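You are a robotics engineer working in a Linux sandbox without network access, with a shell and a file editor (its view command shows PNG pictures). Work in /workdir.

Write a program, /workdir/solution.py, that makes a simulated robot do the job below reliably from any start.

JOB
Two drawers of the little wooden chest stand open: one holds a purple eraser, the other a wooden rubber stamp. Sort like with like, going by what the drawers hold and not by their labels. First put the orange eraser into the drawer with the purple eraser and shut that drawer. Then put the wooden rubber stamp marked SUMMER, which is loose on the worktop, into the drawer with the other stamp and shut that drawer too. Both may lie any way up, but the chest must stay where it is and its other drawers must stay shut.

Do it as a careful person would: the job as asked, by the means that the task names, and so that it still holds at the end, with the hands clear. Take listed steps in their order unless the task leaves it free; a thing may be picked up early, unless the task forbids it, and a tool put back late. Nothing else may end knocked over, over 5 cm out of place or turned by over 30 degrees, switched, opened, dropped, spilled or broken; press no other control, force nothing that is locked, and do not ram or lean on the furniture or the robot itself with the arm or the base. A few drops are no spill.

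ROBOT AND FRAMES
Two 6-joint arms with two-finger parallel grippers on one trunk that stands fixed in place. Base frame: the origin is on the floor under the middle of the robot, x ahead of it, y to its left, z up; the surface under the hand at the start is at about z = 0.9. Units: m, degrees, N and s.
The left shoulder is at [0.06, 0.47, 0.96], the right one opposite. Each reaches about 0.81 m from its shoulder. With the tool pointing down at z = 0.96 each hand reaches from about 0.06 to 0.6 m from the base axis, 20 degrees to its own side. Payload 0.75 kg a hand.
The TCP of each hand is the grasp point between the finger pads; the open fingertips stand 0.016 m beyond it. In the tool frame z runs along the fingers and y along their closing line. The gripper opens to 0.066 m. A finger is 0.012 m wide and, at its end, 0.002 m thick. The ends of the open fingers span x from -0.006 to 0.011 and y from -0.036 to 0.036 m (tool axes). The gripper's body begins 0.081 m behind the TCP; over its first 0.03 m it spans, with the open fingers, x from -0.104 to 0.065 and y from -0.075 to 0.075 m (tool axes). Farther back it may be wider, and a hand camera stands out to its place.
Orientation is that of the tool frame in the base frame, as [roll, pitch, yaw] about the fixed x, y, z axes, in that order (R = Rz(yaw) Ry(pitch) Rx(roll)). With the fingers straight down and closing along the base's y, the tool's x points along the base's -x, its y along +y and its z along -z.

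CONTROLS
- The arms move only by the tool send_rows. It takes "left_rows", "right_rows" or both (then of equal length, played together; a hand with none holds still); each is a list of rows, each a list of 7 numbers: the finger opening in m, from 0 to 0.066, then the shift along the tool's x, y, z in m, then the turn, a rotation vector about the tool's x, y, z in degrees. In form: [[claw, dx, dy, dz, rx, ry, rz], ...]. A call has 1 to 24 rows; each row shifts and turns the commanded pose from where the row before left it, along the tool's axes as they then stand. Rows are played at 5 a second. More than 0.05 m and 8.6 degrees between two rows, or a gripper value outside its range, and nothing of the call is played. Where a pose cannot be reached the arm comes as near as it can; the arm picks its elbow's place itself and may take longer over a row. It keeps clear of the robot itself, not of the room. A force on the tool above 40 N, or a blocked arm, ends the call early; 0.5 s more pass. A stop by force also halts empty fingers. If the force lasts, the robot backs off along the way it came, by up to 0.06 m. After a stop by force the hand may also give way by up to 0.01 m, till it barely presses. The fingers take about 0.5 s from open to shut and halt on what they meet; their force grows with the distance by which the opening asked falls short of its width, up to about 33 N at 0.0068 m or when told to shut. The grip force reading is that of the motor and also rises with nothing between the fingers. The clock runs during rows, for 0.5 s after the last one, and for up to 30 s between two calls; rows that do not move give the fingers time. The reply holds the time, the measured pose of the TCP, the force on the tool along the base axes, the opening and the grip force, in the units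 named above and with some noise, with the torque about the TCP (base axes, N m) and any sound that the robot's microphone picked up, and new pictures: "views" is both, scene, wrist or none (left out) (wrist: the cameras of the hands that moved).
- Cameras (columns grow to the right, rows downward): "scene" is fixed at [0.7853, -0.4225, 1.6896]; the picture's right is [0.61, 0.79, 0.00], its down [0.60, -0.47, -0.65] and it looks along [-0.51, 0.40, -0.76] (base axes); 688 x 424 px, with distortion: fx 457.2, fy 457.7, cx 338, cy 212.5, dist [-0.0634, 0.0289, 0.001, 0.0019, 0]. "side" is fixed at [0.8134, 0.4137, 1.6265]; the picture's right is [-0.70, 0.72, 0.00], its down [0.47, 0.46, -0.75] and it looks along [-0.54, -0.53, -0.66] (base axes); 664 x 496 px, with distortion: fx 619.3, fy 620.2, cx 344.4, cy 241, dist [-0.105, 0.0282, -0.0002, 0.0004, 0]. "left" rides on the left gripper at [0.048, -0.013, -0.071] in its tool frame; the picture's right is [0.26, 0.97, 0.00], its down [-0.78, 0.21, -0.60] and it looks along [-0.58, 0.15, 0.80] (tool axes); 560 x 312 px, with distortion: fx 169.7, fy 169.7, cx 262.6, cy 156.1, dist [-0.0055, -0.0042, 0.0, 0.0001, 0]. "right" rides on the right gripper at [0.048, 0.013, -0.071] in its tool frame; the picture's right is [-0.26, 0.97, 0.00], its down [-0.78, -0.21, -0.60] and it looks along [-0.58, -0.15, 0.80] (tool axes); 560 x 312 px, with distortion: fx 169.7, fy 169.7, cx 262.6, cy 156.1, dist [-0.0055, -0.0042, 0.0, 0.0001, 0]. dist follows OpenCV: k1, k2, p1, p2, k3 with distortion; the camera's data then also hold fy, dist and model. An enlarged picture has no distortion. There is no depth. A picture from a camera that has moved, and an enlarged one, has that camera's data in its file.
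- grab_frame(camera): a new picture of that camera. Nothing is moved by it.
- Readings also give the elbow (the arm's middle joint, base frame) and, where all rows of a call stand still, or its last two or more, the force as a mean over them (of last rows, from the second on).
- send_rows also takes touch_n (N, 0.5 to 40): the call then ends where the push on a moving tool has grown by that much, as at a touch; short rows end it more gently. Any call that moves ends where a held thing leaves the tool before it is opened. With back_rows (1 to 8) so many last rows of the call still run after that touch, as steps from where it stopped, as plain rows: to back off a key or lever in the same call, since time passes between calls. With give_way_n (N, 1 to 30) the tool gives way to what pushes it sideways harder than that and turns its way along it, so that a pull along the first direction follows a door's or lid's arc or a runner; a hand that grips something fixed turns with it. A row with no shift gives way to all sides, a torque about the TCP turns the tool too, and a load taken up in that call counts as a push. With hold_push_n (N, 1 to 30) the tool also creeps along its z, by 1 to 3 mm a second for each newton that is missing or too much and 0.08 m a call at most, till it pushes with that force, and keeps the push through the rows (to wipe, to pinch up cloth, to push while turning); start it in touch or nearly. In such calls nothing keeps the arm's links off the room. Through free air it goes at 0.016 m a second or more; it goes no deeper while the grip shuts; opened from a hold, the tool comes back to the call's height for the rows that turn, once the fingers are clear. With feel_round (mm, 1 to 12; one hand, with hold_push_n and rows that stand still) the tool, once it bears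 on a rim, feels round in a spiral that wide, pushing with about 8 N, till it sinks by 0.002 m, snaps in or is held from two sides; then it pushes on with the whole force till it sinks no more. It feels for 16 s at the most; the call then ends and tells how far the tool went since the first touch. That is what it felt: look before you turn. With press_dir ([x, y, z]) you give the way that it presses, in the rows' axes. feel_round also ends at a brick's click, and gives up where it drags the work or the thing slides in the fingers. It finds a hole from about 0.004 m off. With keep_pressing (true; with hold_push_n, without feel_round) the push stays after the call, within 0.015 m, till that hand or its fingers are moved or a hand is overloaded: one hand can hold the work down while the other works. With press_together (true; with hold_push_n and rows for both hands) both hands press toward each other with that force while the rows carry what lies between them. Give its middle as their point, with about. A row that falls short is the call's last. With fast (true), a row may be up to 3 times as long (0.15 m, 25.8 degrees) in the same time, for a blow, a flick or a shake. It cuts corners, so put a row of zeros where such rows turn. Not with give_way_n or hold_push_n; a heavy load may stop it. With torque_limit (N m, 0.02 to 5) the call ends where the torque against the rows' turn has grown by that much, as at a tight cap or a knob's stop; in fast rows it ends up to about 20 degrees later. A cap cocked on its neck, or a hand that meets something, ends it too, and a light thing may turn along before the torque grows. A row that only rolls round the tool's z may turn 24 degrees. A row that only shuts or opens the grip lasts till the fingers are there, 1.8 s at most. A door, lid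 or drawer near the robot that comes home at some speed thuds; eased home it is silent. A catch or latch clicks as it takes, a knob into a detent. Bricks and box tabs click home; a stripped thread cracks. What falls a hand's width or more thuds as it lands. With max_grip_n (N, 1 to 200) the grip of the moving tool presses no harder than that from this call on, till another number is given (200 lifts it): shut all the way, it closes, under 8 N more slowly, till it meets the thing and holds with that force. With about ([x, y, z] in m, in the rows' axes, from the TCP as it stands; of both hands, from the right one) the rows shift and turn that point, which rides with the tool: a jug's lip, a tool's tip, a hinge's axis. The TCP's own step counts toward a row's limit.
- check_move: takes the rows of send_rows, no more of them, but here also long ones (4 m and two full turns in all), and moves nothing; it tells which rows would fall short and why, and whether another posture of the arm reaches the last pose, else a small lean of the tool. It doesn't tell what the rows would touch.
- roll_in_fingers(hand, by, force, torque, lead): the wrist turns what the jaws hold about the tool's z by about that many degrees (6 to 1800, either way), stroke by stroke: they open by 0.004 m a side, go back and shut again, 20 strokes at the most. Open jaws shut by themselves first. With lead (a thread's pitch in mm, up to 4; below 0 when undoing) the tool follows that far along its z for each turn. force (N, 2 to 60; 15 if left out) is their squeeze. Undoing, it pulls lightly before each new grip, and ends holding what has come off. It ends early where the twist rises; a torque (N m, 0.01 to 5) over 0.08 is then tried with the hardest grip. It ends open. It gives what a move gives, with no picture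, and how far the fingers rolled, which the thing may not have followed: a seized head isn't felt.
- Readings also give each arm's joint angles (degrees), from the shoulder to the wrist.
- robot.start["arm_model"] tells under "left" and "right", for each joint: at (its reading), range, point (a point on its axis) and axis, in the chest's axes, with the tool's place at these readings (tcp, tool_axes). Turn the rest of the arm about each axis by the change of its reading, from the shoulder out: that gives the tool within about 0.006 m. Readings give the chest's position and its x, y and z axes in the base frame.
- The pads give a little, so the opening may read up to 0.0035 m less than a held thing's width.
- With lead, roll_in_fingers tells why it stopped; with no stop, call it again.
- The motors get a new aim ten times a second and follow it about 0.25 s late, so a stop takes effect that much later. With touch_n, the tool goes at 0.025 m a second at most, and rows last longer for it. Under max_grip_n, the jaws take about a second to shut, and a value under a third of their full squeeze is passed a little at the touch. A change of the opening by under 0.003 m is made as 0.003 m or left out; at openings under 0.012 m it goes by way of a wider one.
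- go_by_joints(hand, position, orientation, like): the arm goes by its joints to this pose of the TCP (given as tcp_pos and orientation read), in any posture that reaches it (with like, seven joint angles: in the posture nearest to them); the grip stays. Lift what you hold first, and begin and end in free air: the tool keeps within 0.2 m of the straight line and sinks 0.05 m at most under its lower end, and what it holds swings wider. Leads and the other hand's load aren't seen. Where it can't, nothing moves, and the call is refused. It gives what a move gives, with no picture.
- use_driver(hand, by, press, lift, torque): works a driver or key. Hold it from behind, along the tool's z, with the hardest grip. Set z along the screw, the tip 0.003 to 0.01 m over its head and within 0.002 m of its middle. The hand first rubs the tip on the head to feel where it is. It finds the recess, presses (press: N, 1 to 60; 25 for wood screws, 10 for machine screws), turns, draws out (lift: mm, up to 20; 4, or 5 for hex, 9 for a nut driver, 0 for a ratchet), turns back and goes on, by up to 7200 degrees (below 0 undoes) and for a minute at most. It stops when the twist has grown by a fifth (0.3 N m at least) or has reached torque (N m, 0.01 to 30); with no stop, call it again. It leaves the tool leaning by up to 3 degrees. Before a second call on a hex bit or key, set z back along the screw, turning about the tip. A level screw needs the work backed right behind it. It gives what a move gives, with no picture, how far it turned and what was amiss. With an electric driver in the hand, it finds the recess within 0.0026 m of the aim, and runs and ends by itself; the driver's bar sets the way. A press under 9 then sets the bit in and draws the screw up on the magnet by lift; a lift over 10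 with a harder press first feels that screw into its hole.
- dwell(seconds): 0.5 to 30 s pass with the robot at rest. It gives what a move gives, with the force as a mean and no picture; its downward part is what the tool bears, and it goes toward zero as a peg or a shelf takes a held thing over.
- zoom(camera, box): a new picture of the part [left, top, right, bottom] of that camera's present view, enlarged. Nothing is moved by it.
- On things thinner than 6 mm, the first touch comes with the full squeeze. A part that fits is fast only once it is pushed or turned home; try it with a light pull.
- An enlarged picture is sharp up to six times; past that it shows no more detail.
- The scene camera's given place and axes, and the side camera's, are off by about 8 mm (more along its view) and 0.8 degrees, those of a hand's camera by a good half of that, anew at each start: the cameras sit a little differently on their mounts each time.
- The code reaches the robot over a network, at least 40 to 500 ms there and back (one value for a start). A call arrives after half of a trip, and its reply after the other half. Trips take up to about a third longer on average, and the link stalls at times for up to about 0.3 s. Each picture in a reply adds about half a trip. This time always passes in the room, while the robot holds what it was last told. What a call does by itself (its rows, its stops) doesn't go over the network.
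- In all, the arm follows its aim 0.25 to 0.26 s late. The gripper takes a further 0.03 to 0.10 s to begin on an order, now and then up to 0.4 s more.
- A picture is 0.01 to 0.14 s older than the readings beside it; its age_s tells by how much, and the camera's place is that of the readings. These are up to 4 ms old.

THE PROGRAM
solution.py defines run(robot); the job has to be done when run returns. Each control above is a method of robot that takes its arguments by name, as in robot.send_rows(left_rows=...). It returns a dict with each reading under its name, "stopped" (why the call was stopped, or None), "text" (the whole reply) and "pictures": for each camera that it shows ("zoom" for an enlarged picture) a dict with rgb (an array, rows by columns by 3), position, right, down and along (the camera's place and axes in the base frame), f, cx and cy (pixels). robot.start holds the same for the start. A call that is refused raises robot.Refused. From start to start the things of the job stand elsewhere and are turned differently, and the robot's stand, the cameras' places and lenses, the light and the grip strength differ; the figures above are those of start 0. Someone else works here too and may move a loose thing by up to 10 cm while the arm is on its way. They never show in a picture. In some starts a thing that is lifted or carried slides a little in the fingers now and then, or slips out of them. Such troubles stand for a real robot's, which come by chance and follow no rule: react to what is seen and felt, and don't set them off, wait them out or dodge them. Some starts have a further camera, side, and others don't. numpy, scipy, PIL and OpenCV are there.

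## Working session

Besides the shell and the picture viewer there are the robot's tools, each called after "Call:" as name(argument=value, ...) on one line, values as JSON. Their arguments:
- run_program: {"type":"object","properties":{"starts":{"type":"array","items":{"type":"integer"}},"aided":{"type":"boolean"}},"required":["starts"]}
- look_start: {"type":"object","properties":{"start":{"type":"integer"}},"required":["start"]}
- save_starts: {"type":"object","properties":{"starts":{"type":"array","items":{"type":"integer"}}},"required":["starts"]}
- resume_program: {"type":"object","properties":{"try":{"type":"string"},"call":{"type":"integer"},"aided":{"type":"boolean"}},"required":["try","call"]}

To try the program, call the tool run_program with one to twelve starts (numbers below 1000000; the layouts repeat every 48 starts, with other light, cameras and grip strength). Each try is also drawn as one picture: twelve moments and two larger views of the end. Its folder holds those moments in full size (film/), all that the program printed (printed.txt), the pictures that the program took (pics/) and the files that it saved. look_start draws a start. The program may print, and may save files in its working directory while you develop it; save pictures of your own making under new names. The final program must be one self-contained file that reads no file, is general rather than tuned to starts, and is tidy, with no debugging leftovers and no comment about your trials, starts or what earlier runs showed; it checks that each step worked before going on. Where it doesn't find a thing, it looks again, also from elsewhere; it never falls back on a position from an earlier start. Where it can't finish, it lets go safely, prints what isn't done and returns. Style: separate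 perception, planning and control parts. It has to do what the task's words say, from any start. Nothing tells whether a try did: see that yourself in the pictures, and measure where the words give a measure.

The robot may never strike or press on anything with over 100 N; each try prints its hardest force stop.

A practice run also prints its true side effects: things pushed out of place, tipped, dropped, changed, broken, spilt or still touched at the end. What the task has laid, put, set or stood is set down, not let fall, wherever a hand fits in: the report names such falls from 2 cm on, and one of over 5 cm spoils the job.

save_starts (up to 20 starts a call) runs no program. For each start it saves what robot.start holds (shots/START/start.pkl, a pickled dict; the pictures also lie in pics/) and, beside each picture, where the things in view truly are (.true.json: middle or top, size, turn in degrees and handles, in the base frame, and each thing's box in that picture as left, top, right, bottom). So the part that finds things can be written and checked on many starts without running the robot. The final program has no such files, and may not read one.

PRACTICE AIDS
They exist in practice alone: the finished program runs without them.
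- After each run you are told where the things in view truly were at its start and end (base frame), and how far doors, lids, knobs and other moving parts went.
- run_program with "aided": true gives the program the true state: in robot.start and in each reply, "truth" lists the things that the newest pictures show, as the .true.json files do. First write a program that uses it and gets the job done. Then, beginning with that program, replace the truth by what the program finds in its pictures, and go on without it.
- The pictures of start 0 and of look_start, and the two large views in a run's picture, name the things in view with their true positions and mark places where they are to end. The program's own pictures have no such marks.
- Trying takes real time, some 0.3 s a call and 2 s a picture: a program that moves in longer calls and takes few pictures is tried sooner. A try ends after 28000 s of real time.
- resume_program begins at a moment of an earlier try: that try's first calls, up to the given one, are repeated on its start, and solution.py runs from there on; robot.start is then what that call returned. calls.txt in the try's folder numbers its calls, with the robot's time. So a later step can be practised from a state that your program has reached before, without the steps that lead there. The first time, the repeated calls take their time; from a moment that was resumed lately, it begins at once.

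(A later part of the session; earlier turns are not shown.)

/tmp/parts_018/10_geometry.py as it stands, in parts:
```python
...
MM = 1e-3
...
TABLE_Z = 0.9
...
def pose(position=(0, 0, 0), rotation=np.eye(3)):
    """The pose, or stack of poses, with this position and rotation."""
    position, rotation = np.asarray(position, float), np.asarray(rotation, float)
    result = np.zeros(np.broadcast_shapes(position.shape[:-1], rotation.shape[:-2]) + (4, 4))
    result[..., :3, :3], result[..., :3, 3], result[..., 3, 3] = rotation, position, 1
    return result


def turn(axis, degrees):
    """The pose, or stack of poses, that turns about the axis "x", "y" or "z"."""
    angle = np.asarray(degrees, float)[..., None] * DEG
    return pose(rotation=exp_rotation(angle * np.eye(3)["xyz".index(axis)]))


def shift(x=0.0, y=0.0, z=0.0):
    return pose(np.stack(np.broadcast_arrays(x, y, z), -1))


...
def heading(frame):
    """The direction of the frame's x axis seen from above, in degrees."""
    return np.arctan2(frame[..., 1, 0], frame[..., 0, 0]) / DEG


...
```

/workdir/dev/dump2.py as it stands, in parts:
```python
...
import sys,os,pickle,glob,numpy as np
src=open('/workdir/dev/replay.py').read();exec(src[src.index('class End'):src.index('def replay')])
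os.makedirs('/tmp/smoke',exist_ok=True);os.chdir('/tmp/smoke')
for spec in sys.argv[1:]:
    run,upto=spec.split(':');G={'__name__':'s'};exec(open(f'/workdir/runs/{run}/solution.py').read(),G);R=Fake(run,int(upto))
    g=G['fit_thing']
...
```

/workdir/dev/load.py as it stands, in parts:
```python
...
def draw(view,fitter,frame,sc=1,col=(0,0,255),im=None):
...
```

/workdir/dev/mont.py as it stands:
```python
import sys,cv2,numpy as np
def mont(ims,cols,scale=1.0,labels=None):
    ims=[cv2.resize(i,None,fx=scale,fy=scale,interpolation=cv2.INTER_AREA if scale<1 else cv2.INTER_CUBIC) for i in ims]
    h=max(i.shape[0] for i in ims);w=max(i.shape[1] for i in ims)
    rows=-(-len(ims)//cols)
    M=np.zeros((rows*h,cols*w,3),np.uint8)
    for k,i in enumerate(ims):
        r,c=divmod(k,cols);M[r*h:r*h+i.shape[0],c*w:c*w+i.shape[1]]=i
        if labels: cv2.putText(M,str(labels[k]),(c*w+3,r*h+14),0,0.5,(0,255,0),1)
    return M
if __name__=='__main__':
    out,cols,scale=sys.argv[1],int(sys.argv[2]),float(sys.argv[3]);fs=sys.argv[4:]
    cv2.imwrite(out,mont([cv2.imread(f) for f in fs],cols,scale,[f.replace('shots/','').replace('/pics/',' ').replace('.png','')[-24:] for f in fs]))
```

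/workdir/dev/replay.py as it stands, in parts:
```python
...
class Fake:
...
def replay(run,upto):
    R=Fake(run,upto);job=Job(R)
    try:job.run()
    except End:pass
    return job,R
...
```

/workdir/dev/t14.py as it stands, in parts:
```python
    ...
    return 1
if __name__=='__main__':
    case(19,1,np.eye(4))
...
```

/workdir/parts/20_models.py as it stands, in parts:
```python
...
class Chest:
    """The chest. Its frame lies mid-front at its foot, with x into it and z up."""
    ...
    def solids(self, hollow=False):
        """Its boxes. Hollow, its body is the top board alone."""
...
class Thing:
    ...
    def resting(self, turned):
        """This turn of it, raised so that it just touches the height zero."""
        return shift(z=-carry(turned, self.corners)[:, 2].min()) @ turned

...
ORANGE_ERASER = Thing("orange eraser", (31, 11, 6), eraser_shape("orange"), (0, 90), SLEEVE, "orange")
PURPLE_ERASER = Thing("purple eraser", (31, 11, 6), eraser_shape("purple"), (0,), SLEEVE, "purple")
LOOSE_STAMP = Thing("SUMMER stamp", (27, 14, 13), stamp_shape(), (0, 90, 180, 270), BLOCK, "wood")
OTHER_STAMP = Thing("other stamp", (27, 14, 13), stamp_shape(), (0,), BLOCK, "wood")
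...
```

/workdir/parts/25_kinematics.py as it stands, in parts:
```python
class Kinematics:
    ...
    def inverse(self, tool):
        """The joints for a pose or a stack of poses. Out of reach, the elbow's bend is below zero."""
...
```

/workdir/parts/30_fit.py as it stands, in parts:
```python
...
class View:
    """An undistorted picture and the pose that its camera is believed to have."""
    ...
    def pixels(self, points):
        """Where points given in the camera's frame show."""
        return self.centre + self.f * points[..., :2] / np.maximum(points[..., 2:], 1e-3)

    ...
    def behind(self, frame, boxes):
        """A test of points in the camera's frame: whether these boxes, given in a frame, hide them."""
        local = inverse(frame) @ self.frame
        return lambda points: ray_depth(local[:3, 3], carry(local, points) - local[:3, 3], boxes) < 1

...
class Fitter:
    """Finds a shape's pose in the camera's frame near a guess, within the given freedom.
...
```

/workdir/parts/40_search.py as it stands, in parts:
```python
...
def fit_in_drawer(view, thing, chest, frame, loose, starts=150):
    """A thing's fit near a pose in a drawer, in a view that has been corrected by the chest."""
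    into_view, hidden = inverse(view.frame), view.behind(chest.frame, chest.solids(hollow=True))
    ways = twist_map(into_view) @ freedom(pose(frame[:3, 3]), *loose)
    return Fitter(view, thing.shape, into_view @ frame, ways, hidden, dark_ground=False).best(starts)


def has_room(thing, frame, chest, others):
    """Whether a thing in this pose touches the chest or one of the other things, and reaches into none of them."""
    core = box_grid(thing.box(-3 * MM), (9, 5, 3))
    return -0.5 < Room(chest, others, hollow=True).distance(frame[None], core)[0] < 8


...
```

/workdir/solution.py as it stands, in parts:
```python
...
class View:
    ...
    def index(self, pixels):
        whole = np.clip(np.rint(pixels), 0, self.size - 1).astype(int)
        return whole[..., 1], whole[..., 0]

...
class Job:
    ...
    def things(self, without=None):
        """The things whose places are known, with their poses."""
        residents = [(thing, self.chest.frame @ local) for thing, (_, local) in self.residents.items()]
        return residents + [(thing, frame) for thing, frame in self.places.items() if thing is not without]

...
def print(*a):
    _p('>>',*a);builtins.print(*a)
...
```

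```bash
cd /workdir; cat dev/replay.py | head -60; cat dev/load.py; ls runs | tr '\n' ' '; grep -h "find_in_drawer" runs/02[1-5]*/log.txt | cut -c1-170 | head -90
```

```text
# replay(run, upto): runs the current parts on a recording till call `upto`; gives the Job
exec(open('/workdir/dev/load.py').read())
class End(BaseException): pass
class Fake:
    class Refused(Exception): pass
    def __init__(s,run,upto):
        s.start,s.log=pickle.load(open(f'/workdir/runs/{run}/rec.pkl','rb'));s.n=0;s.upto=upto
    def __getattr__(s,name):
        def f(**k):
            if s.n>=min(s.upto,len(s.log)):raise End
            n,kk,r=s.log[s.n];s.n+=1
            if n!=name:print('DIVERGED',s.n,n,name);raise End
            return r
        return f
def replay(run,upto):
    R=Fake(run,upto);job=Job(R)
    try:job.run()
    except End:pass
    return job,R
def pic(R,n): return R.log[n-1][2]['pictures']['zoom']
import glob,sys,pickle,time,json
sys.path.insert(0,'/workdir/dev')
from mont import mont
for _f in sorted(glob.glob('/workdir/parts/*.py')): exec(compile(open(_f).read(),_f,'exec'))
np.set_printoptions(suppress=True,linewidth=170)
def toolof(r,h): return pose(r[h+'_tcp_pos'],Rotation.from_euler('xyz',r[h+'_orientation'],degrees=True).as_matrix())
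def draw(view,fitter,frame,sc=1,col=(0,0,255),im=None):
    if im is None:
        im=view.rgb[...,::-1].astype(np.uint8).copy();im[view.blocked>0]=im[view.blocked>0]//2+np.array([40,0,0],np.uint8)
        im=cv2.resize(im,None,fx=sc,fy=sc,interpolation=cv2.INTER_CUBIC)
    P,N,K=fitter.samples(frame)
    if len(P):
        U=view.pixels(carry(frame,P));o,s=fitter.edges_near(U,N,K,2)
        for u,a,b in zip(U,o,s):cv2.circle(im,tuple(int(v) for v in np.rint((u+.5)*sc-.5)),1,(0,200,0) if b and abs(a)<1 else col,-1)
    return im
004_start0 005_start0 006_start0 007_start0 007_start10 008_start49 008_start50 008_start61 008_start70 008_start78 008_start88 009_start17 010_start0 011_start0 011_start2 012_start0 013_start0 013_start15 013_start2 014_start0 014_start15 014_start17 015_start17 015_start28 015_start3 015_start63 016_start48 016_start50 016_start58 017_start49 017_start51 017_start52 017_start53 017_start56 017_start62 017_start65 017_start67 018_start101 018_start104 018_start115 018_start91 018_start93 018_start97 019_start93 020_start141 020_start163 020_start99 021_start144 021_start146 021_start154 021_start163 022_start19 023_start204 023_start209 023_start211 024_start243 024_start254 024_start257 024_start268 024_start269 024_start275 024_start276 024_start281 025_start290 025_start303 025_start317 025_start320 025_start331 025_start333   [13] find_in_drawer  f4 mk 0.93 sh 0.62 n 85 su 0.4 -> [531.8 -24.8 963.9] rpy[  0.   0. -90.] ERR [-0.2  0.2 -0.1] yaw0 T(0)
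  [13] find_in_drawer  f5 mk 0.71 sh 0.45 n 73 su 0.9 -> [531.7  53.2 971.2] rpy[-0.  0. 90.] ERR [-0.1  0.2  0.2] yaw-0 T(0)
  [13] find_in_drawer  f4 mk 0.93 sh 0.65 n 65 su 0.4 -> [547.1 -80.1 963.9] rpy[ -0.   0. -91.] ERR [ 0.1  0.1 -0.1] yaw-1 T(0)
  [13] find_in_drawer  f5 mk 0.92 sh 0.54 n 88 su 1.7 -> [547.1  -2.1 971.3] rpy[-0. -0. 90.] ERR [-0.4  0.2  0.3] yaw0 T(0)
  [72] find_in_drawer  f28 mk 0.97 sh 0.70 n 124 su 0.5 -> [536.7 -65.5 988.2] rpy[ 179.   63. -176.] ERR [ 0.6 -0.2  0.2] yaw-1 T(117)
  [75] find_in_drawer  f30 mk 0.96 sh 0.70 n 124 su 0.3 -> [536.5 -65.6 988.3] rpy[ 179.   63. -175.] ERR [ 0.4 -0.4  0.3] yaw-1 T(117)
  [13] find_in_drawer  f4 mk 0.93 sh 0.66 n 80 su 2.1 -> [ 534.2 -123.9  964. ] rpy[ -0.   0. -90.] ERR [ 0.6  0.1 -0. ] yaw-1 T(0)
  [13] find_in_drawer  f5 mk 0.82 sh 0.45 n 73 su 1.7 -> [533.7 -45.8 971.2] rpy[-0.  0. 89.] ERR [0.1 0.2 0.2] yaw-1 T(0)
  [13] find_in_drawer  f4 mk 0.93 sh 0.51 n 75 su 2.1 -> [ 548.4 -184.5  964. ] rpy[ -0.  -0. -90.] ERR [0.8 1.9 0. ] yaw-0 T(0)
  [13] find_in_drawer  f5 mk 0.86 sh 0.41 n 66 su 1.7 -> [ 547.2 -107.9  971.2] rpy[-0.  0. 90.] ERR [-0.1  0.5  0.2] yaw-0 T(0)
  [13] find_in_drawer  f4 mk 0.93 sh 0.80 n 77 su 2.0 -> [527.9 -68.6 964. ] rpy[  0.   0. -89.] ERR [-0.5  0.2  0. ] yaw0 T(0)
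  [13] find_in_drawer  f5 mk 0.86 sh 0.61 n 99 su 3.6 -> [527.9   9.1 971.2] rpy[-0. -0. 90.] ERR [-0.3 -0.   0.2] yaw-0 T(0)
  [91] find_in_drawer  f34 mk 0.97 sh 0.63 n 100 su 3.7 -> [489.8 -69.4 969.7] rpy[   3.    8. -120.] ERR [0.4 0.5 5.7] yaw0 T(0)
  [221] find_in_drawer  f87 mk 0.93 sh 0.81 n 154 su 1.8 -> None
  [224] find_in_drawer  f89 mk 0.97 sh 0.96 n 129 su 1.0 -> [493.7   9.2 972.7] rpy[  0.   0. -88.] ERR [-0.1 -0.8  1.7] yaw-0 T(0)
  [13] find_in_drawer  f4 mk 0.93 sh 0.64 n 61 su 2.1 -> [ 591.8 -116.4  964. ] rpy[ -0.   0. -90.] ERR [ 0.2  0.3 -0. ] yaw-0 T(0)
  [13] find_in_drawer  f5 mk 0.88 sh 0.43 n 69 su 1.7 -> [591.6 -38.6 971.2] rpy[-0. -0. 90.] ERR [-0.1  0.   0.2] yaw-0 T(0)
  [89] find_in_drawer  f33 mk 0.97 sh 0.75 n 121 su 2.6 -> [ 556.5 -116.4  970.2] rpy[-2. -7. 47.] ERR [-0.1  0.2  0.2] yaw-0 T(13)
  [202] find_in_drawer  f75 mk 0.88 sh 0.74 n 126 su 2.0 -> [560.6 -34.3 980.9] rpy[-102.   -1.   81.] ERR [-0.7  0.9  8.9] yaw0 T(90)
  [13] find_in_drawer  f4 mk 0.93 sh 0.60 n 82 su 0.4 -> [ 543.2 -182.7  964. ] rpy[  0.   0. -89.] ERR [-0.4  0.  -0. ] yaw1 T(0)
  [13] find_in_drawer  f5 mk 0.91 sh 0.55 n 83 su 1.8 -> [ 543.2 -104.7  971.3] rpy[-0.  0. 90.] ERR [-0.3  0.1  0.3] yaw0 T(0)
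  [80] find_in_drawer  f31 mk 0.97 sh 0.76 n 125 su 2.2 -> [ 507.  -179.2  971.2] rpy[-1. -9. 43.] ERR [-0.6  0.6  1.2] yaw-0 T(12)
  [167] find_in_drawer  f65 mk 0.97 sh 0.80 n 152 su 1.3 -> [ 506.9 -100.6  970. ] rpy[-4. -1. 90.] ERR [ 0.9  0.3 -1. ] yaw-0 T(0)
  [13] find_in_drawer  f4 mk 0.74 sh 0.66 n 90 su 0.4 -> [573.   26.3 963.9] rpy[  0.   0. -89.] ERR [-0.3  0.  -0.1] yaw0 T(0)
  [13] find_in_drawer  f5 mk 0.87 sh 0.42 n 69 su 1.7 -> [572.4 104.3 971.3] rpy[-0.  0. 90.] ERR [-0.6  0.   0.3] yaw-0 T(0)
  [69] find_in_drawer  f28 mk 0.96 sh 0.53 n 62 su 3.8 -> [532.8  27.7 964.6] rpy[  7.  -1. -60.] ERR [-1.5  2.6  0.6] yaw-0 T(0)
  [149] find_in_drawer  f62 mk 0.94 sh 0.83 n 158 su 1.8 -> None
  [151] find_in_drawer  f64 mk 0.81 sh 0.64 n 114 su 3.9 -> None
  [154] find_in_drawer  f66 mk 0.97 sh 0.95 n 130 su 0.9 -> [539.7 102.5 972.8] rpy[-0.  0. 94.] ERR [-1.1  1.3  1.8] yaw0 T(0)
  [13] find_in_drawer  f4 mk 0.93 sh 0.74 n 101 su 2.1 -> [547.2  67.6 963.8] rpy[  0.   0. -88.] ERR [-0.3 -0.1 -0.2] yaw1 T(0)
  [13] find_in_drawer  f5 mk 0.93 sh 0.60 n 98 su 1.1 -> [545.2 145.8 971.3] rpy[-0. -0. 91.] ERR [-0.5  0.2  0.3] yaw-0 T(0)
  [80] find_in_drawer  f33 mk 0.97 sh 0.75 n 119 su 2.5 -> [509.9  67.5 969.1] rpy[  2. -13. -48.] ERR [ 0.4 -0.3 -0.9] yaw0 T(11)
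  [144] find_in_drawer  f62 mk 0.97 sh 0.76 n 145 su 1.4 -> [513. 147. 969.] rpy[-5. -0. 92.] ERR [ 1.1  0.6 -2. ] yaw-0 T(0)
  [13] find_in_drawer  f4 mk 0.93 sh 0.81 n 80 su 2.1 -> [ 582.8 -128.3  964. ] rpy[  0.   0. -89.] ERR [-0.4  0.1 -0. ] yaw0 T(0)
  [13] find_in_drawer  f5 mk 0.93 sh 0.61 n 99 su 1.7 -> [581.9 -50.3 971.2] rpy[-0. -0. 91.] ERR [-0.2  0.1  0.2] yaw0 T(0)
  [69] find_in_drawer  f28 mk 0.97 sh 0.78 n 123 su 2.3 -> [ 549.2 -128.1  970.8] rpy[-0. -7. 47.] ERR [-1.   0.8  0.8] yaw-1 T(13)
  [160] find_in_drawer  f65 mk 0.97 sh 0.69 n 130 su 2.4 -> [541.  -50.5 974.3] rpy[ -0. -12.  86.] ERR [-0.9  2.5  3.3] yaw3 T(0)
  [13] find_in_drawer  f4 mk 0.93 sh 0.68 n 66 su 2.0 -> [ 599.7 -131.   963.9] rpy[ -0.   0. -90.] ERR [-0.2  0.1 -0.1] yaw-0 T(0)
  [13] find_in_drawer  f5 mk 0.90 sh 0.62 n 115 su 3.6 -> [599.1 -53.  971.2] rpy[-0.  0. 90.] ERR [-0.3  0.1  0.2] yaw-0 T(0)
  [73] find_in_drawer  f34 mk 0.97 sh 0.73 n 119 su 2.6 -> [ 563.  -129.7  970.9] rpy[ 1. -9. 45.] ERR [-0.8  0.6  0.9] yaw-0 T(12)
  [151] find_in_drawer  f67 mk 0.12 sh 0.74 n 114 su 4.6 -> None
  [154] find_in_drawer  f69 mk 0.08 sh 0.73 n 105 su 4.0 -> None
  [158] find_in_drawer  f71 mk 0.04 sh 0.71 n 25 su 2.7 -> None
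  [13] find_in_drawer  f4 mk 0.93 sh 0.79 n 107 su 2.1 -> [545.2  64.5 963.9] rpy[  0.   0. -89.] ERR [-0.  -0.1 -0.1] yaw0 T(0)
  [13] find_in_drawer  f5 mk 0.93 sh 0.53 n 79 su 1.8 -> [544.  142.9 971.3] rpy[-0. -0. 91.] ERR [-0.3  0.3  0.3] yaw-0 T(0)
  [71] find_in_drawer  f28 mk 0.97 sh 0.71 n 116 su 1.6 -> [511.   61.1 968.3] rpy[  7. -10. -39.] ERR [ 0.7 -0.1 -1.7] yaw0 T(12)
  [138] find_in_drawer  f57 mk 0.97 sh 0.74 n 141 su 1.3 -> [515.2 138.6 970.2] rpy[-4.  0. 86.] ERR [ 1.2  0.3 -0.8] yaw-0 T(0)
  [13] find_in_drawer  f4 mk 0.93 sh 0.72 n 98 su 2.2 -> [594.2  24.2 963.8] rpy[  0.   0. -90.] ERR [-0.2 -0.  -0.2] yaw1 T(0)
  [13] find_in_drawer  f5 mk 0.84 sh 0.55 n 90 su 1.2 -> [594.8 102.3 971.3] rpy[-0.  0. 89.] ERR [-0.5  0.   0.3] yaw0 T(0)
  [79] find_in_drawer  f30 mk 0.96 sh 0.78 n 119 su 2.0 -> [559.3  20.5 970.5] rpy[  7.  -7. -43.] ERR [-0.1 -0.2  0.5] yaw-0 T(12)
  [183] find_in_drawer  f75 mk 0.97 sh 0.80 n 153 su 1.0 -> [559.  100.6 970.5] rpy[-4.  3. 94.] ERR [ 1.3  0.3 -0.5] yaw-1 T(0)
  [13] find_in_drawer  f4 mk 0.93 sh 0.78 n 78 su 2.0 -> [ 585.6 -129.1  964. ] rpy[  0.   0. -90.] ERR [-0.2  0.1 -0. ] yaw-0 T(0)
  [13] find_in_drawer  f5 mk 0.85 sh 0.60 n 96 su 1.9 -> [585.2 -51.2 971.4] rpy[-0.  0. 90.] ERR [-0.4  0.   0.4] yaw0 T(0)
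  [61] find_in_drawer  f28 mk 0.97 sh 0.75 n 127 su 3.2 -> [ 551.7 -123.2  972.1] rpy[ 1. -8.  1.] ERR [-1.1  0.2  2.1] yaw1 T(13)
  [148] find_in_drawer  f67 mk 0.97 sh 0.84 n 136 su 1.1 -> [548.3 -49.5 972.6] rpy[ 0. -0. 63.] ERR [-0.4 -0.4  1.6] yaw-1 T(0)
  [13] find_in_drawer  f4 mk 0.93 sh 0.73 n 99 su 2.1 -> [535.9  65.3 963.9] rpy[  0.   0. -90.] ERR [-0.1 -0.1 -0.1] yaw0 T(0)
  [13] find_in_drawer  f5 mk 0.94 sh 0.53 n 84 su 1.7 -> [535.8 143.7 971.2] rpy[-0. -0. 89.] ERR [-0.4  0.3  0.2] yaw-1 T(0)
  [81] find_in_drawer  f30 mk 0.97 sh 0.72 n 118 su 2.9 -> [500.3  62.5 968.9] rpy[ -1.  -9. -47.] ERR [ 0.3 -1.  -1.1] yaw1 T(13)
  [145] find_in_drawer  f61 mk 0.97 sh 0.75 n 143 su 1.0 -> [502.7 140.2 970.3] rpy[-3.  3. 86.] ERR [ 1.4 -0.2 -0.7] yaw-1 T(0)
  [13] find_in_drawer  f4 mk 0.86 sh 0.60 n 88 su 2.0 -> [537.6 -94.3 964. ] rpy[ -0.  -0. -91.] ERR [-0.  0.  0.] yaw-1 T(0)
  [13] find_in_drawer  f5 mk 0.87 sh 0.62 n 101 su 2.0 -> [537.6 -16.4 971.4] rpy[-0.  0. 90.] ERR [-0.5 -0.1  0.4] yaw-0 T(0)
  [70] find_in_drawer  f31 mk 0.97 sh 0.83 n 135 su 1.8 -> [504.1 -93.  971. ] rpy[-6. -9. 44.] ERR [0.4 0.2 1. ] yaw-0 T(13)
  [140] find_in_drawer  f62 mk 0.97 sh 0.74 n 140 su 2.3 -> None
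  [143] find_in_drawer  f64 mk 0.86 sh 0.57 n 92 su 4.5 -> [496.  -13.3 984.1] rpy[  -1.  -29. -100.] ERR [-8.7 -1.8 13.1] yaw-23 T(0)
  [13] find_in_drawer  f4 mk 0.93 sh 0.68 n 92 su 0.5 -> [551.5 465.6 963.9] rpy[  0.  -0. -89.] ERR [-0.1 -0.1 -0.1] yaw0 T(0)
  [13] find_in_drawer  f5 mk 0.94 sh 0.57 n 87 su 0.7 -> [550.9 544.1 971.2] rpy[-0. -0. 91.] ERR [-0.   0.4  0.2] yaw0 T(0)
  [49] find_in_drawer  f24 mk 0.96 sh 0.78 n 125 su 2.6 -> [514.8 466.7 970.3] rpy[-11.  -9.  52.] ERR [0.2 0.3 1.3] yaw-0 T(12)
  [107] find_in_drawer  f52 mk 0.97 sh 0.86 n 139 su 0.8 -> [513.1 545.8 972.2] rpy[-0.  1. 93.] ERR [-0.6 -0.5  1.2] yaw0 T(0)
  [13] find_in_drawer  f4 mk 0.93 sh 0.75 n 102 su 2.1 -> [541.2  61.7 963.9] rpy[  0.   0. -89.] ERR [-0.6 -0.2 -0.1] yaw0 T(0)
  [13] find_in_drawer  f5 mk 0.95 sh 0.61 n 89 su 0.9 -> [540.4 140.  971.2] rpy[-0. -0. 90.] ERR [-0.5  0.1  0.2] yaw-0 T(0)
  [72] find_in_drawer  f30 mk 0.97 sh 0.70 n 114 su 2.3 -> [505.1  59.7 965. ] rpy[  1.  -6. -51.] ERR [-0.7 -0.7 -5. ] yaw1 T(19)
  [140] find_in_drawer  f61 mk 0.97 sh 0.75 n 142 su 1.0 -> [507.3 139.1 970.3] rpy[-3.  1. 92.] ERR [ 0.4 -1.2 -0.7] yaw1 T(0)
  [13] find_in_drawer  f4 mk 0.93 sh 0.75 n 112 su 0.7 -> [550.   70.  963.8] rpy[  0.   0. -90.] ERR [ 0.1 -0.1 -0.2] yaw0 T(0)
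  [13] find_in_drawer  f5 mk 0.89 sh 0.60 n 97 su 2.0 -> [550.  148.2 971.4] rpy[-0.  0. 90.] ERR [-0.5  0.1  0.4] yaw-0 T(0)
  [54] find_in_drawer  f26 mk 0.97 sh 0.79 n 138 su 2.7 -> [513.5  68.2 969.4] rpy[  8.  -8. -54.] ERR [ 0.6 -0.2  0.4] yaw-0 T(13)
  [135] find_in_drawer  f63 mk 0.97 sh 0.78 n 149 su 1.2 -> [518.5 146.  970.2] rpy[  4.   2. -96.] ERR [ 0.9 -1.2 -0.8] yaw0 T(0)
  [13] find_in_drawer  f4 mk 0.93 sh 0.63 n 89 su 2.0 -> [ 602.4 -186.5  964. ] rpy[ -0.   0. -90.] ERR [-0.   0.3  0. ] yaw-0 T(0)
  [13] find_in_drawer  f5 mk 0.89 sh 0.48 n 78 su 1.7 -> [ 601.7 -108.6  971.2] rpy[-0. -0. 91.] ERR [-0.2  0.2  0.2] yaw0 T(0)
  [71] find_in_drawer  f30 mk 0.97 sh 0.71 n 122 su 1.6 -> [ 569.  -184.   970.5] rpy[ -1. -14.  46.] ERR [0.6 1.  0.5] yaw-0 T(13)
  [141] find_in_drawer  f63 mk 0.97 sh 0.85 n 138 su 2.3 -> [ 571.2 -109.8  973.8] rpy[-0. -0. 90.] ERR [0.  0.4 2.8] yaw-1 T(0)
  [13] find_in_drawer  f4 mk 0.83 sh 0.75 n 72 su 0.4 -> [ 536. -125.  964.] rpy[  0.   0. -90.] ERR [-0.1  0.3  0. ] yaw0 T(0)
  [13] find_in_drawer  f5 mk 0.86 sh 0.47 n 76 su 1.9 -> [535.9 -47.5 971.4] rpy[-0. -0. 90.] ERR [-0.2 -0.1  0.4] yaw0 T(0)
  [91] find_in_drawer  f40 mk 0.97 sh 0.71 n 123 su 2.4 -> [ 499.5 -123.8  975.3] rpy[ -2. -17.  51.] ERR [-0.6  1.5  5.3] yaw0 T(13)
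  [182] find_in_drawer  f78 mk 0.97 sh 0.79 n 160 su 1.2 -> [497.1 -45.3 970.5] rpy[-4.  5. 96.] ERR [ 0.8  0.3 -0.5] yaw-1 T(0)
```

```bash
cd /workdir; mkdir -p rel; cat > dev/dump_rel.py <<'EOF'
# replays a run with its own solution.py and dumps the views taken after each release
import sys,os,pickle,numpy as np
run=sys.argv[1]
src=open('/workdir/dev/replay.py').read();exec(src[src.index('class End'):src.index('def replay')])
os.makedirs('/tmp/smoke_'+run,exist_ok=True);os.chdir('/tmp/smoke_'+run)
G={'__name__':'x'};exec(compile(open(f'/workdir/runs/{run}/solution.py').read(),'s','exec'),G)
Job=G['Job'];cases=[];cur=[None]
olar=Job.look_after_release;odv=Job.drawer_views
def lar(self,thing,column):
    cur[0]=dict(run=run,thing=thing.name,column=column,frame=self.places[thing].copy(),views=[]);cases.append(cur[0])
    olar(self,thing,column)
def dv(self,column):
    for v in odv(self,column):
        c=cur[0]
        if c and c['column']==column and len(c['views'])<3 and (not c['views'] or len(G['_R'].log)-c['call']<6):
            c['call']=len(G['_R'].log)
            c['views'].append((dict(rgb=v.rgb.astype(np.uint8),f=v.f,cx=v.centre[0]+.5,cy=v.centre[1]+.5),v.frame,v.blocked))
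            c.update(chest=(self.chest.frame,list(self.chest.out)),others=[(t.name,F) for t,F in self.things()],truth=dict(G['_R'].truth))
        yield v
Job.look_after_release=lar;Job.drawer_views=dv
try:G['run'](Fake(run,9999))
except (End,TypeError):pass
pickle.dump(cases,open(f'/workdir/rel/{run}.pkl','wb'));print(run,[(c['thing'],len(c['views'])) for c in cases])
EOF
export OMP_NUM_THREADS=1; ls runs | grep -E '^02[3-5]' | sort -r | xargs -P2 -n1 python dev/dump_rel.py 2>&1 | grep -v -E '^(Done|Trying|cpu)'
```

```text
Still running in the background as job /tmp/bash_jobs.1000/5c136a3c99dd (pid 7959).
```

```bash
cd /workdir; cat /tmp/bash_jobs.1000/5c136a3c99dd/stdout; cat > dev/t_rel.py <<'EOF'
exec(open('/workdir/dev/load.py').read())
np.set_printoptions(precision=1)
TH={t.name:t for t in (ORANGE_ERASER,PURPLE_ERASER,LOOSE_STAMP,OTHER_STAMP)};TN={'orange eraser':'eraser','SUMMER stamp':'summer stamp'}
def cases():
    for f in sorted(glob.glob('/workdir/rel/*.pkl')):
        for c in pickle.load(open(f,'rb')):
            if not c['views']:continue
            vs=[]
            for p,F,b in c['views']:v=View(p,F);v.blocked=b;vs.append(v)
            c['vs']=vs;c['ch']=Chest(*c['chest']);c['th']=TH[c['thing']];c['ot']=[(TH[n],F) for n,F in c['others']]
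            yield c
def err(c,frame):
    if frame is None:return 'None'
    t=c['truth'][TN[c['thing']]];k=c['truth']['trim chest']
    C=pose(k['centre'])@turn('z',k['yaw']+90)@shift(-.055,0,-.052);f=C@inverse(c['ch'].frame)@frame
    return f"ERR {(f[:3,3]-t['centre'])*1000} yaw{(heading(f)-t['yaw']+90)%180-90:.0f} tilt{np.degrees(np.arccos(abs(f[2,:3]).max())):.0f}/{t['tilt']}"
if __name__=='__main__':
  for c in cases():
    if not any(a in c['run'] for a in sys.argv[1:]):continue
    thing,chest,frame=c['th'],c['ch'],c['frame']
    flat = shift(*frame[:2, 3], TABLE_Z + Chest.FLOOR) @ turn("z", heading(frame))
    gs=[shift(z=-7 * MM) @ frame] + [flat @ thing.resting(rest) for rest in thing.rests]
    print(c['run'],c['thing'],'release',err(c,frame))
    for i,v in enumerate(c['vs']):
        for j,g in enumerate(gs):
            for loose in (((8,8,8),(4,4,3)),((1,1,8),(4,4,.5)))[:1+(j>0)]:
                fit=fit_in_drawer(v,thing,chest,g,loose);F=v.frame@fit.frame
                print(f'  v{i} g{j} l{loose[0][0]} mk {fit.marks:.2f} sh {fit.share:.2f} n {fit.count:.0f} su {fit.surprise:.1f} merit {fit.merit:.1f} room {has_room(thing,F,chest,c["ot"])}',err(c,F))
EOF
python dev/t_rel.py 290
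```

```text
025_start331 [('orange eraser', 1), ('SUMMER stamp', 1)]
025_start333 [('orange eraser', 1), ('SUMMER stamp', 1)]
025_start320 [('orange eraser', 1), ('SUMMER stamp', 1)]
025_start317 [('orange eraser', 1), ('SUMMER stamp', 1)]
025_start303 [('orange eraser', 1), ('SUMMER stamp', 1)]
025_start290 [('orange eraser', 1), ('SUMMER stamp', 2)]
024_start281 [('orange eraser', 1), ('SUMMER stamp', 1)]
024_start276 [('orange eraser', 1), ('SUMMER stamp', 1)]
024_start275 [('orange eraser', 1), ('SUMMER stamp', 1)]
024_start269 [('orange eraser', 1), ('SUMMER stamp', 1)]
024_start257 [('orange eraser', 1), ('SUMMER stamp', 1)]
024_start268 [('orange eraser', 1), ('SUMMER stamp', 3)]
024_start243 [('orange eraser', 1), ('SUMMER stamp', 3)]
024_start254 [('orange eraser', 1), ('SUMMER stamp', 1)]
023_start211 [('orange eraser', 1), ('SUMMER stamp', 1)]
023_start209 [('orange eraser', 1), ('SUMMER stamp', 1)]
023_start204 [('orange eraser', 1), ('SUMMER stamp', 2)]
025_start290 orange eraser release ERR [ 2.9 -1.5  6.7] yaw-5 tilt20/13
  v0 g0 l8 mk 0.97 sh 0.83 n 135 su 1.8 merit 14.1 room True ERR [0.4 0.2 1. ] yaw-0 tilt11/13
  v0 g1 l8 mk 0.97 sh 0.76 n 124 su 2.5 merit 12.4 room True ERR [0.2 0.7 0.1] yaw-1 tilt9/13
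  v0 g1 l1 mk 0.97 sh 0.55 n 87 su 1.3 merit 7.5 room False ERR [ 0.   0.6 -5.7] yaw-1 tilt0/13
  v0 g2 l8 mk 0.98 sh 0.67 n 107 su 4.6 merit 10.3 room True ERR [-0.   0.8  0.4] yaw0 tilt35/13
  v0 g2 l1 mk 0.55 sh 0.50 n 73 su 2.2 merit 4.5 room True ERR [-4.1  3.4 -1. ] yaw-0 tilt0/13
025_start290 SUMMER stamp release ERR [ 4.9 -1.3 13.1] yaw-14 tilt22/0
  v0 g0 l8 mk 0.97 sh 0.46 n 74 su 2.2 merit 5.7 room False ERR [ 3.6 -3.5  4.6] yaw-4 tilt26/0
  v0 g1 l8 mk 0.97 sh 0.74 n 140 su 2.3 merit 12.8 room False ERR [ 3.6 -1.5 -3.1] yaw-1 tilt9/0
  v0 g1 l1 mk 0.85 sh 0.30 n 49 su 1.3 merit 2.9 room True ERR [ 2.5 -0.5  0. ] yaw-5 tilt0/0
  v0 g2 l8 mk -0.07 sh 0.56 n 72 su 4.5 merit 2.1 room False ERR [ 5.9  0.8 -9.1] yaw-1 tilt20/0
  v0 g2 l1 mk 0.10 sh 0.46 n 74 su 3.1 merit 2.4 room True ERR [ 3.  -1.5  0.8] yaw-0 tilt2/0
  v0 g3 l8 mk 0.03 sh 0.86 n 69 su 2.1 merit 3.8 room False ERR [ 3.4 -1.4 -1.1] yaw-1 tilt9/0
  v0 g3 l1 mk 0.04 sh 0.53 n 53 su 2.1 merit 2.1 room True ERR [ 2.5 -1.7 -0. ] yaw-0 tilt1/0
  v0 g4 l8 mk 0.08 sh 0.69 n 42 su 2.0 merit 2.6 room True ERR [1.3 0.  0.2] yaw-0 tilt2/0
  v0 g4 l1 mk 0.09 sh 0.54 n 38 su 2.4 merit 2.0 room True ERR [0.7 3.4 1. ] yaw-0 tilt0/0
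  v1 g0 l8 mk 0.86 sh 0.57 n 92 su 4.5 merit 7.4 room True ERR [-8.7 -1.8 13.1] yaw-23 tilt29/0
  v1 g1 l8 mk 0.55 sh 0.60 n 75 su 4.1 merit 5.5 room False ERR [-3.3 10.5  2. ] yaw-10 tilt14/0
  v1 g1 l1 mk 0.23 sh 0.27 n 37 su 2.2 merit 1.2 room True ERR [0.6 4.8 0.2] yaw-6 tilt0/0
  v1 g2 l8 mk 0.09 sh 0.70 n 82 su 3.9 merit 3.8 room True ERR [-7.8  2.4  0.9] yaw-13 tilt16/0
  v1 g2 l1 mk 0.10 sh 0.53 n 37 su 4.2 merit 1.9 room True ERR [-11.1   3.2   1. ] yaw-14 tilt0/0
  v1 g3 l8 mk 0.05 sh 0.90 n 30 su 2.2 merit 2.7 room True ERR [-3.5  0.7  0.1] yaw-14 tilt4/0
  v1 g3 l1 mk 0.05 sh 0.87 n 28 su 2.2 merit 2.5 room True ERR [-3.9  0.1 -0. ] yaw-14 tilt0/0
  v1 g4 l8 mk 0.03 sh 0.81 n 32 su 2.5 merit 2.4 room True ERR [-1.1  3.7  1.9] yaw-3 tilt3/0
  v1 g4 l1 mk 0.07 sh 0.69 n 26 su 1.7 merit 2.0 room True ERR [11.3  0.1  1.1] yaw-12 tilt0/0
```

```bash
cd /workdir; sed -n 175,245p parts/20_models.py; cat > /tmp/t.py <<'EOF'
import sys;sys.argv=sys.argv[:1]
exec(open('/workdir/dev/t_rel.py').read().split("if __name__")[0])
ims=[]
for c in cases():
    if c['thing']!='SUMMER stamp':continue
    thing,chest=c['th'],c['ch'];t=c['truth']['summer stamp'];k=c['truth']['trim chest']
    if t['tilt']>2:print(c['run'],'tilt',t['tilt']);continue
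    C=pose(k['centre'])@turn('z',k['yaw']+90)@shift(-.055,0,-.052);T=chest.frame@inverse(C)@pose(t['centre'])@turn('z',t['yaw'])
    for i,v in enumerate(c['vs']):
        fs=[fit_in_drawer(v,thing,chest,T@turn('z',a),((.5,.5,1.5),(1,1,.4))) for a in (0,180)];fit=max(fs,key=lambda f:f.merit)
        print(c['run'],f'  v{i} mk {fit.marks:.2f} sh {fit.share:.2f} n {fit.count:.0f} su {fit.surprise:.1f} merit {fit.merit:.1f}',err(c,v.frame@fit.frame))
        if '290' in c['run'] or '333' in c['run'] or '303' in c['run']:
            ft=Fitter(v,thing.shape,fit.frame,np.eye(6),v.behind(chest.frame,chest.solids(hollow=True)),dark_ground=False)
            im=draw(v,ft,fit.frame,3);u=(v.pixels(fit.frame[:3,3])*3).astype(int);ims.append(im[max(u[1]-220,0):u[1]+220,u[0]-220:u[0]+220])
cv2.imwrite('/tmp/a.png',np.hstack([cv2.resize(i,(440,440)) for i in ims]))
EOF
python /tmp/t.py
```

```text
    sleeve = np.array([[-29.8, -11.1, -6], [8.3, 11.1, 6]]) * MM
    rubber = np.array([[-31, -11, -5.9], [31, 11, 5.9]]) * MM
    bare = np.array([[7, -11, -5.9], [31, 11, 5.9]]) * MM
    edges = [(start, end, (0, 0, 0)) for start, end, _ in box_edges(sleeve)]
    edges += [edge for edge in rounded_edges(bare, 2 * MM) if max(edge[0][0], edge[1][0]) > 20 * MM]
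    edges += [edge for edge in rounded_edges(rubber, 2 * MM) if max(edge[0][0], edge[1][0]) < 0]
    lip = np.array([(8.3, -11.1, -6), (8.3, 11.1, -6), (8.3, 11.1, 6), (8.3, -11.1, 6)]) * MM
    marks = []
    for a, b in zip(lip, np.roll(lip, -1, 0)):
        marks += [(quality, 0.8 * a + 0.2 * b, 0.2 * a + 0.8 * b, (-3 * MM, 0, 0)) for quality in ("glow", "ink")]
        for p, q in ((a, b), (b, a)):
            marks.append(("glow", p - (4 * MM, 0, 0), p - (34 * MM, 0, 0), 2.5 * MM * unit(q - p)))
    if colour == "purple":
        middle = sleeve.mean(0)
        marks = [(colour, a + middle, b + middle, across) for _, a, b, across in rectangle_marks(colour, 19, 11, 6, 2)]
    return Shape([sleeve, shrunk(rubber, 0.6 * MM)], edges, 1.7 * MM, marks)


def stamp_shape():
    wood = np.array([[-27, -14, -8.8], [27, 14, 13]]) * MM
    rubber = np.array([[-25, -12, -13], [25, 12, -8.8]]) * MM
    label = np.array([[-22.75, -9.9, 0], [22.75, 9.9, 13]]) * MM
    text = rectangle_marks("ink", 18.8, 5.5, 13, 1.7)
    edges = rounded_edges(wood, 2.5 * MM) + box_edges(label)[::6] + [(a, b, -across) for _, a, b, across in text[1::2]]
    sole = rectangle_marks("red", 25, 12, -13, 2.5)
    band = [("red", start, end, -1.8 * MM * UP) for _, start, end, _ in rectangle_marks("red", 25, 12, -8.8, 0)]
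    return Shape([shrunk(wood, 0.75 * MM), rubber], edges, 1.7 * MM, text + sole + band)


SLEEVE, BLOCK = [[-29, -10, -5], [8, 10, 5]], [[-26, -13, -8], [26, 13, 12]]
ORANGE_ERASER = Thing("orange eraser", (31, 11, 6), eraser_shape("orange"), (0, 90), SLEEVE, "orange")
PURPLE_ERASER = Thing("purple eraser", (31, 11, 6), eraser_shape("purple"), (0,), SLEEVE, "purple")
LOOSE_STAMP = Thing("SUMMER stamp", (27, 14, 13), stamp_shape(), (0, 90, 180, 270), BLOCK, "wood")
OTHER_STAMP = Thing("other stamp", (27, 14, 13), stamp_shape(), (0,), BLOCK, "wood")


class Gripper:
    """The hand's shape in the tool frame."""

    OPEN, TIP, EYE = 0.066, np.array([3.3, 0, 16]) * MM, np.array([48, 0, -71]) * MM
    BODY = np.array([[[-35, -76, -112], [28, 76, -81]], [[-104, -25, -145], [-60, 25, -95]],
                     [[-121, -25, -145], [-104, 25, -112]], [[33, -26, -92], [65, 26, -65]],
                     [[-30, -30, -215], [30, 30, -112]]]) * MM

    @staticmethod
    def section(opening, side, back):
        """The corners of a finger's cross-section this many mm from its tip: inner then outer, for low then high x."""
        x = (-1.6 - 0.362 * min(back, 70), 8.2 + 0.196 * back if back < 56 else 31)
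        y = (0.099 * back, 1.7 + min(0.449 * back, 28))
        return np.array([(a * MM, side * (opening / 2 + b * MM), Gripper.TIP[2] - back * MM) for a in x for b in y])

    @staticmethod
    def hulls(opening):
        return [np.concatenate([Gripper.section(opening, side, back) for back in part])
                for side in (-1, 1) for part in ((0, 55), (55, 62, 85))]

    @staticmethod
    def finger_points(opening):
        backs = [*range(0, 48, 4), 50, 56, 64, 74, 86]
        return np.concatenate([Gripper.section(opening, side, back) for side in (-1, 1) for back in backs])

    @staticmethod
    def outline(opening):
        """The fingers' edges as the hand's own camera sees them against something bright."""
        edges = []
        for side in (-1, 1):
            tip, near, far = (Gripper.section(opening, side, back) for back in (0, 40, 50))
            edges += [(tip[3], near[3], (0, side, 0)), (tip[0], far[0], (-1, 0, 0)),
                      (tip[0], tip[2], (0, -side, 0)), (tip[2], tip[3], (1, 0, 0))]
        return Shape([], edges, 1 * MM)

023_start204   v0 mk 0.97 sh 0.59 n 104 su 1.3 merit 8.9 ERR [ 0.6 -0.   0.4] yaw-1 tilt0/0
023_start204   v1 mk 0.97 sh 0.87 n 117 su 1.4 merit 13.8 ERR [0.4 0.1 0.5] yaw0 tilt0/0
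023_start209 tilt 90
023_start211   v0 mk 0.97 sh 0.79 n 127 su 0.5 merit 13.0 ERR [-0.1  0.   0.2] yaw-0 tilt0/0
024_start243   v0 mk 0.97 sh 0.68 n 110 su 0.5 merit 10.5 ERR [-0.2  0.1  0.2] yaw-0 tilt0/0
024_start243   v1 mk 0.78 sh 0.79 n 113 su 1.4 merit 10.8 ERR [-0.5  0.2  0.5] yaw0 tilt0/0
024_start243   v2 mk 0.97 sh 0.85 n 117 su 1.2 merit 13.5 ERR [-0.5  0.1  0.4] yaw-0 tilt0/0
024_start254   v0 mk 0.97 sh 0.65 n 105 su 0.6 merit 9.7 ERR [-0.4  0.1  0.1] yaw-0 tilt0/0
024_start257   v0 mk 0.97 sh 0.84 n 136 su 1.3 merit 14.4 ERR [-0.6  0.3  0.4] yaw-0 tilt0/0
024_start268   v0 mk 0.97 sh 0.78 n 127 su 0.8 merit 12.9 ERR [-0.3 -0.   0.3] yaw0 tilt0/0
024_start268   v1 mk 0.82 sh 0.82 n 108 su 1.0 merit 11.3 ERR [-0.5  0.1  0.3] yaw0 tilt0/0
024_start268   v2 mk 0.97 sh 0.85 n 118 su 1.4 merit 13.4 ERR [-0.4 -0.1  0.4] yaw0 tilt0/0
024_start269   v0 mk 0.97 sh 0.67 n 109 su 0.7 merit 10.2 ERR [0.2 0.5 0.1] yaw-0 tilt0/0
024_start275   v0 mk 0.97 sh 0.70 n 113 su 0.9 merit 10.8 ERR [0.3 0.6 0.1] yaw-1 tilt0/0
024_start276   v0 mk 0.97 sh 0.81 n 131 su 1.3 merit 13.6 ERR [-0.1 -0.3  0.4] yaw-0 tilt0/0
024_start281   v0 mk 0.97 sh 0.64 n 103 su 0.9 merit 9.5 ERR [0.7 0.  0.1] yaw-0 tilt0/0
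025_start290   v0 mk 0.97 sh 0.68 n 109 su 1.5 merit 10.4 ERR [ 0.7 -0.3  0.5] yaw-0 tilt0/0
025_start290   v1 mk 0.82 sh 0.78 n 106 su 1.1 merit 10.7 ERR [ 0.4 -0.2  0.4] yaw-0 tilt0/0
025_start303   v0 mk 0.97 sh 0.81 n 132 su 0.9 merit 13.7 ERR [-0.4 -0.2  0.3] yaw0 tilt0/0
025_start317   v0 mk 0.97 sh 0.65 n 105 su 1.4 merit 9.7 ERR [-0.2 -1.3 -0. ] yaw0 tilt0/0
025_start320   v0 mk 0.97 sh 0.67 n 109 su 1.4 merit 10.3 ERR [-0.1 -1.4  0. ] yaw0 tilt0/0
025_start331   v0 mk 0.97 sh 0.77 n 124 su 1.3 merit 12.6 ERR [0.5 0.2 0.4] yaw-1 tilt0/0
025_start333   v0 mk 0.97 sh 0.63 n 102 su 0.9 merit 9.3 ERR [-0.   0.6  0.1] yaw-0 tilt0/0
```

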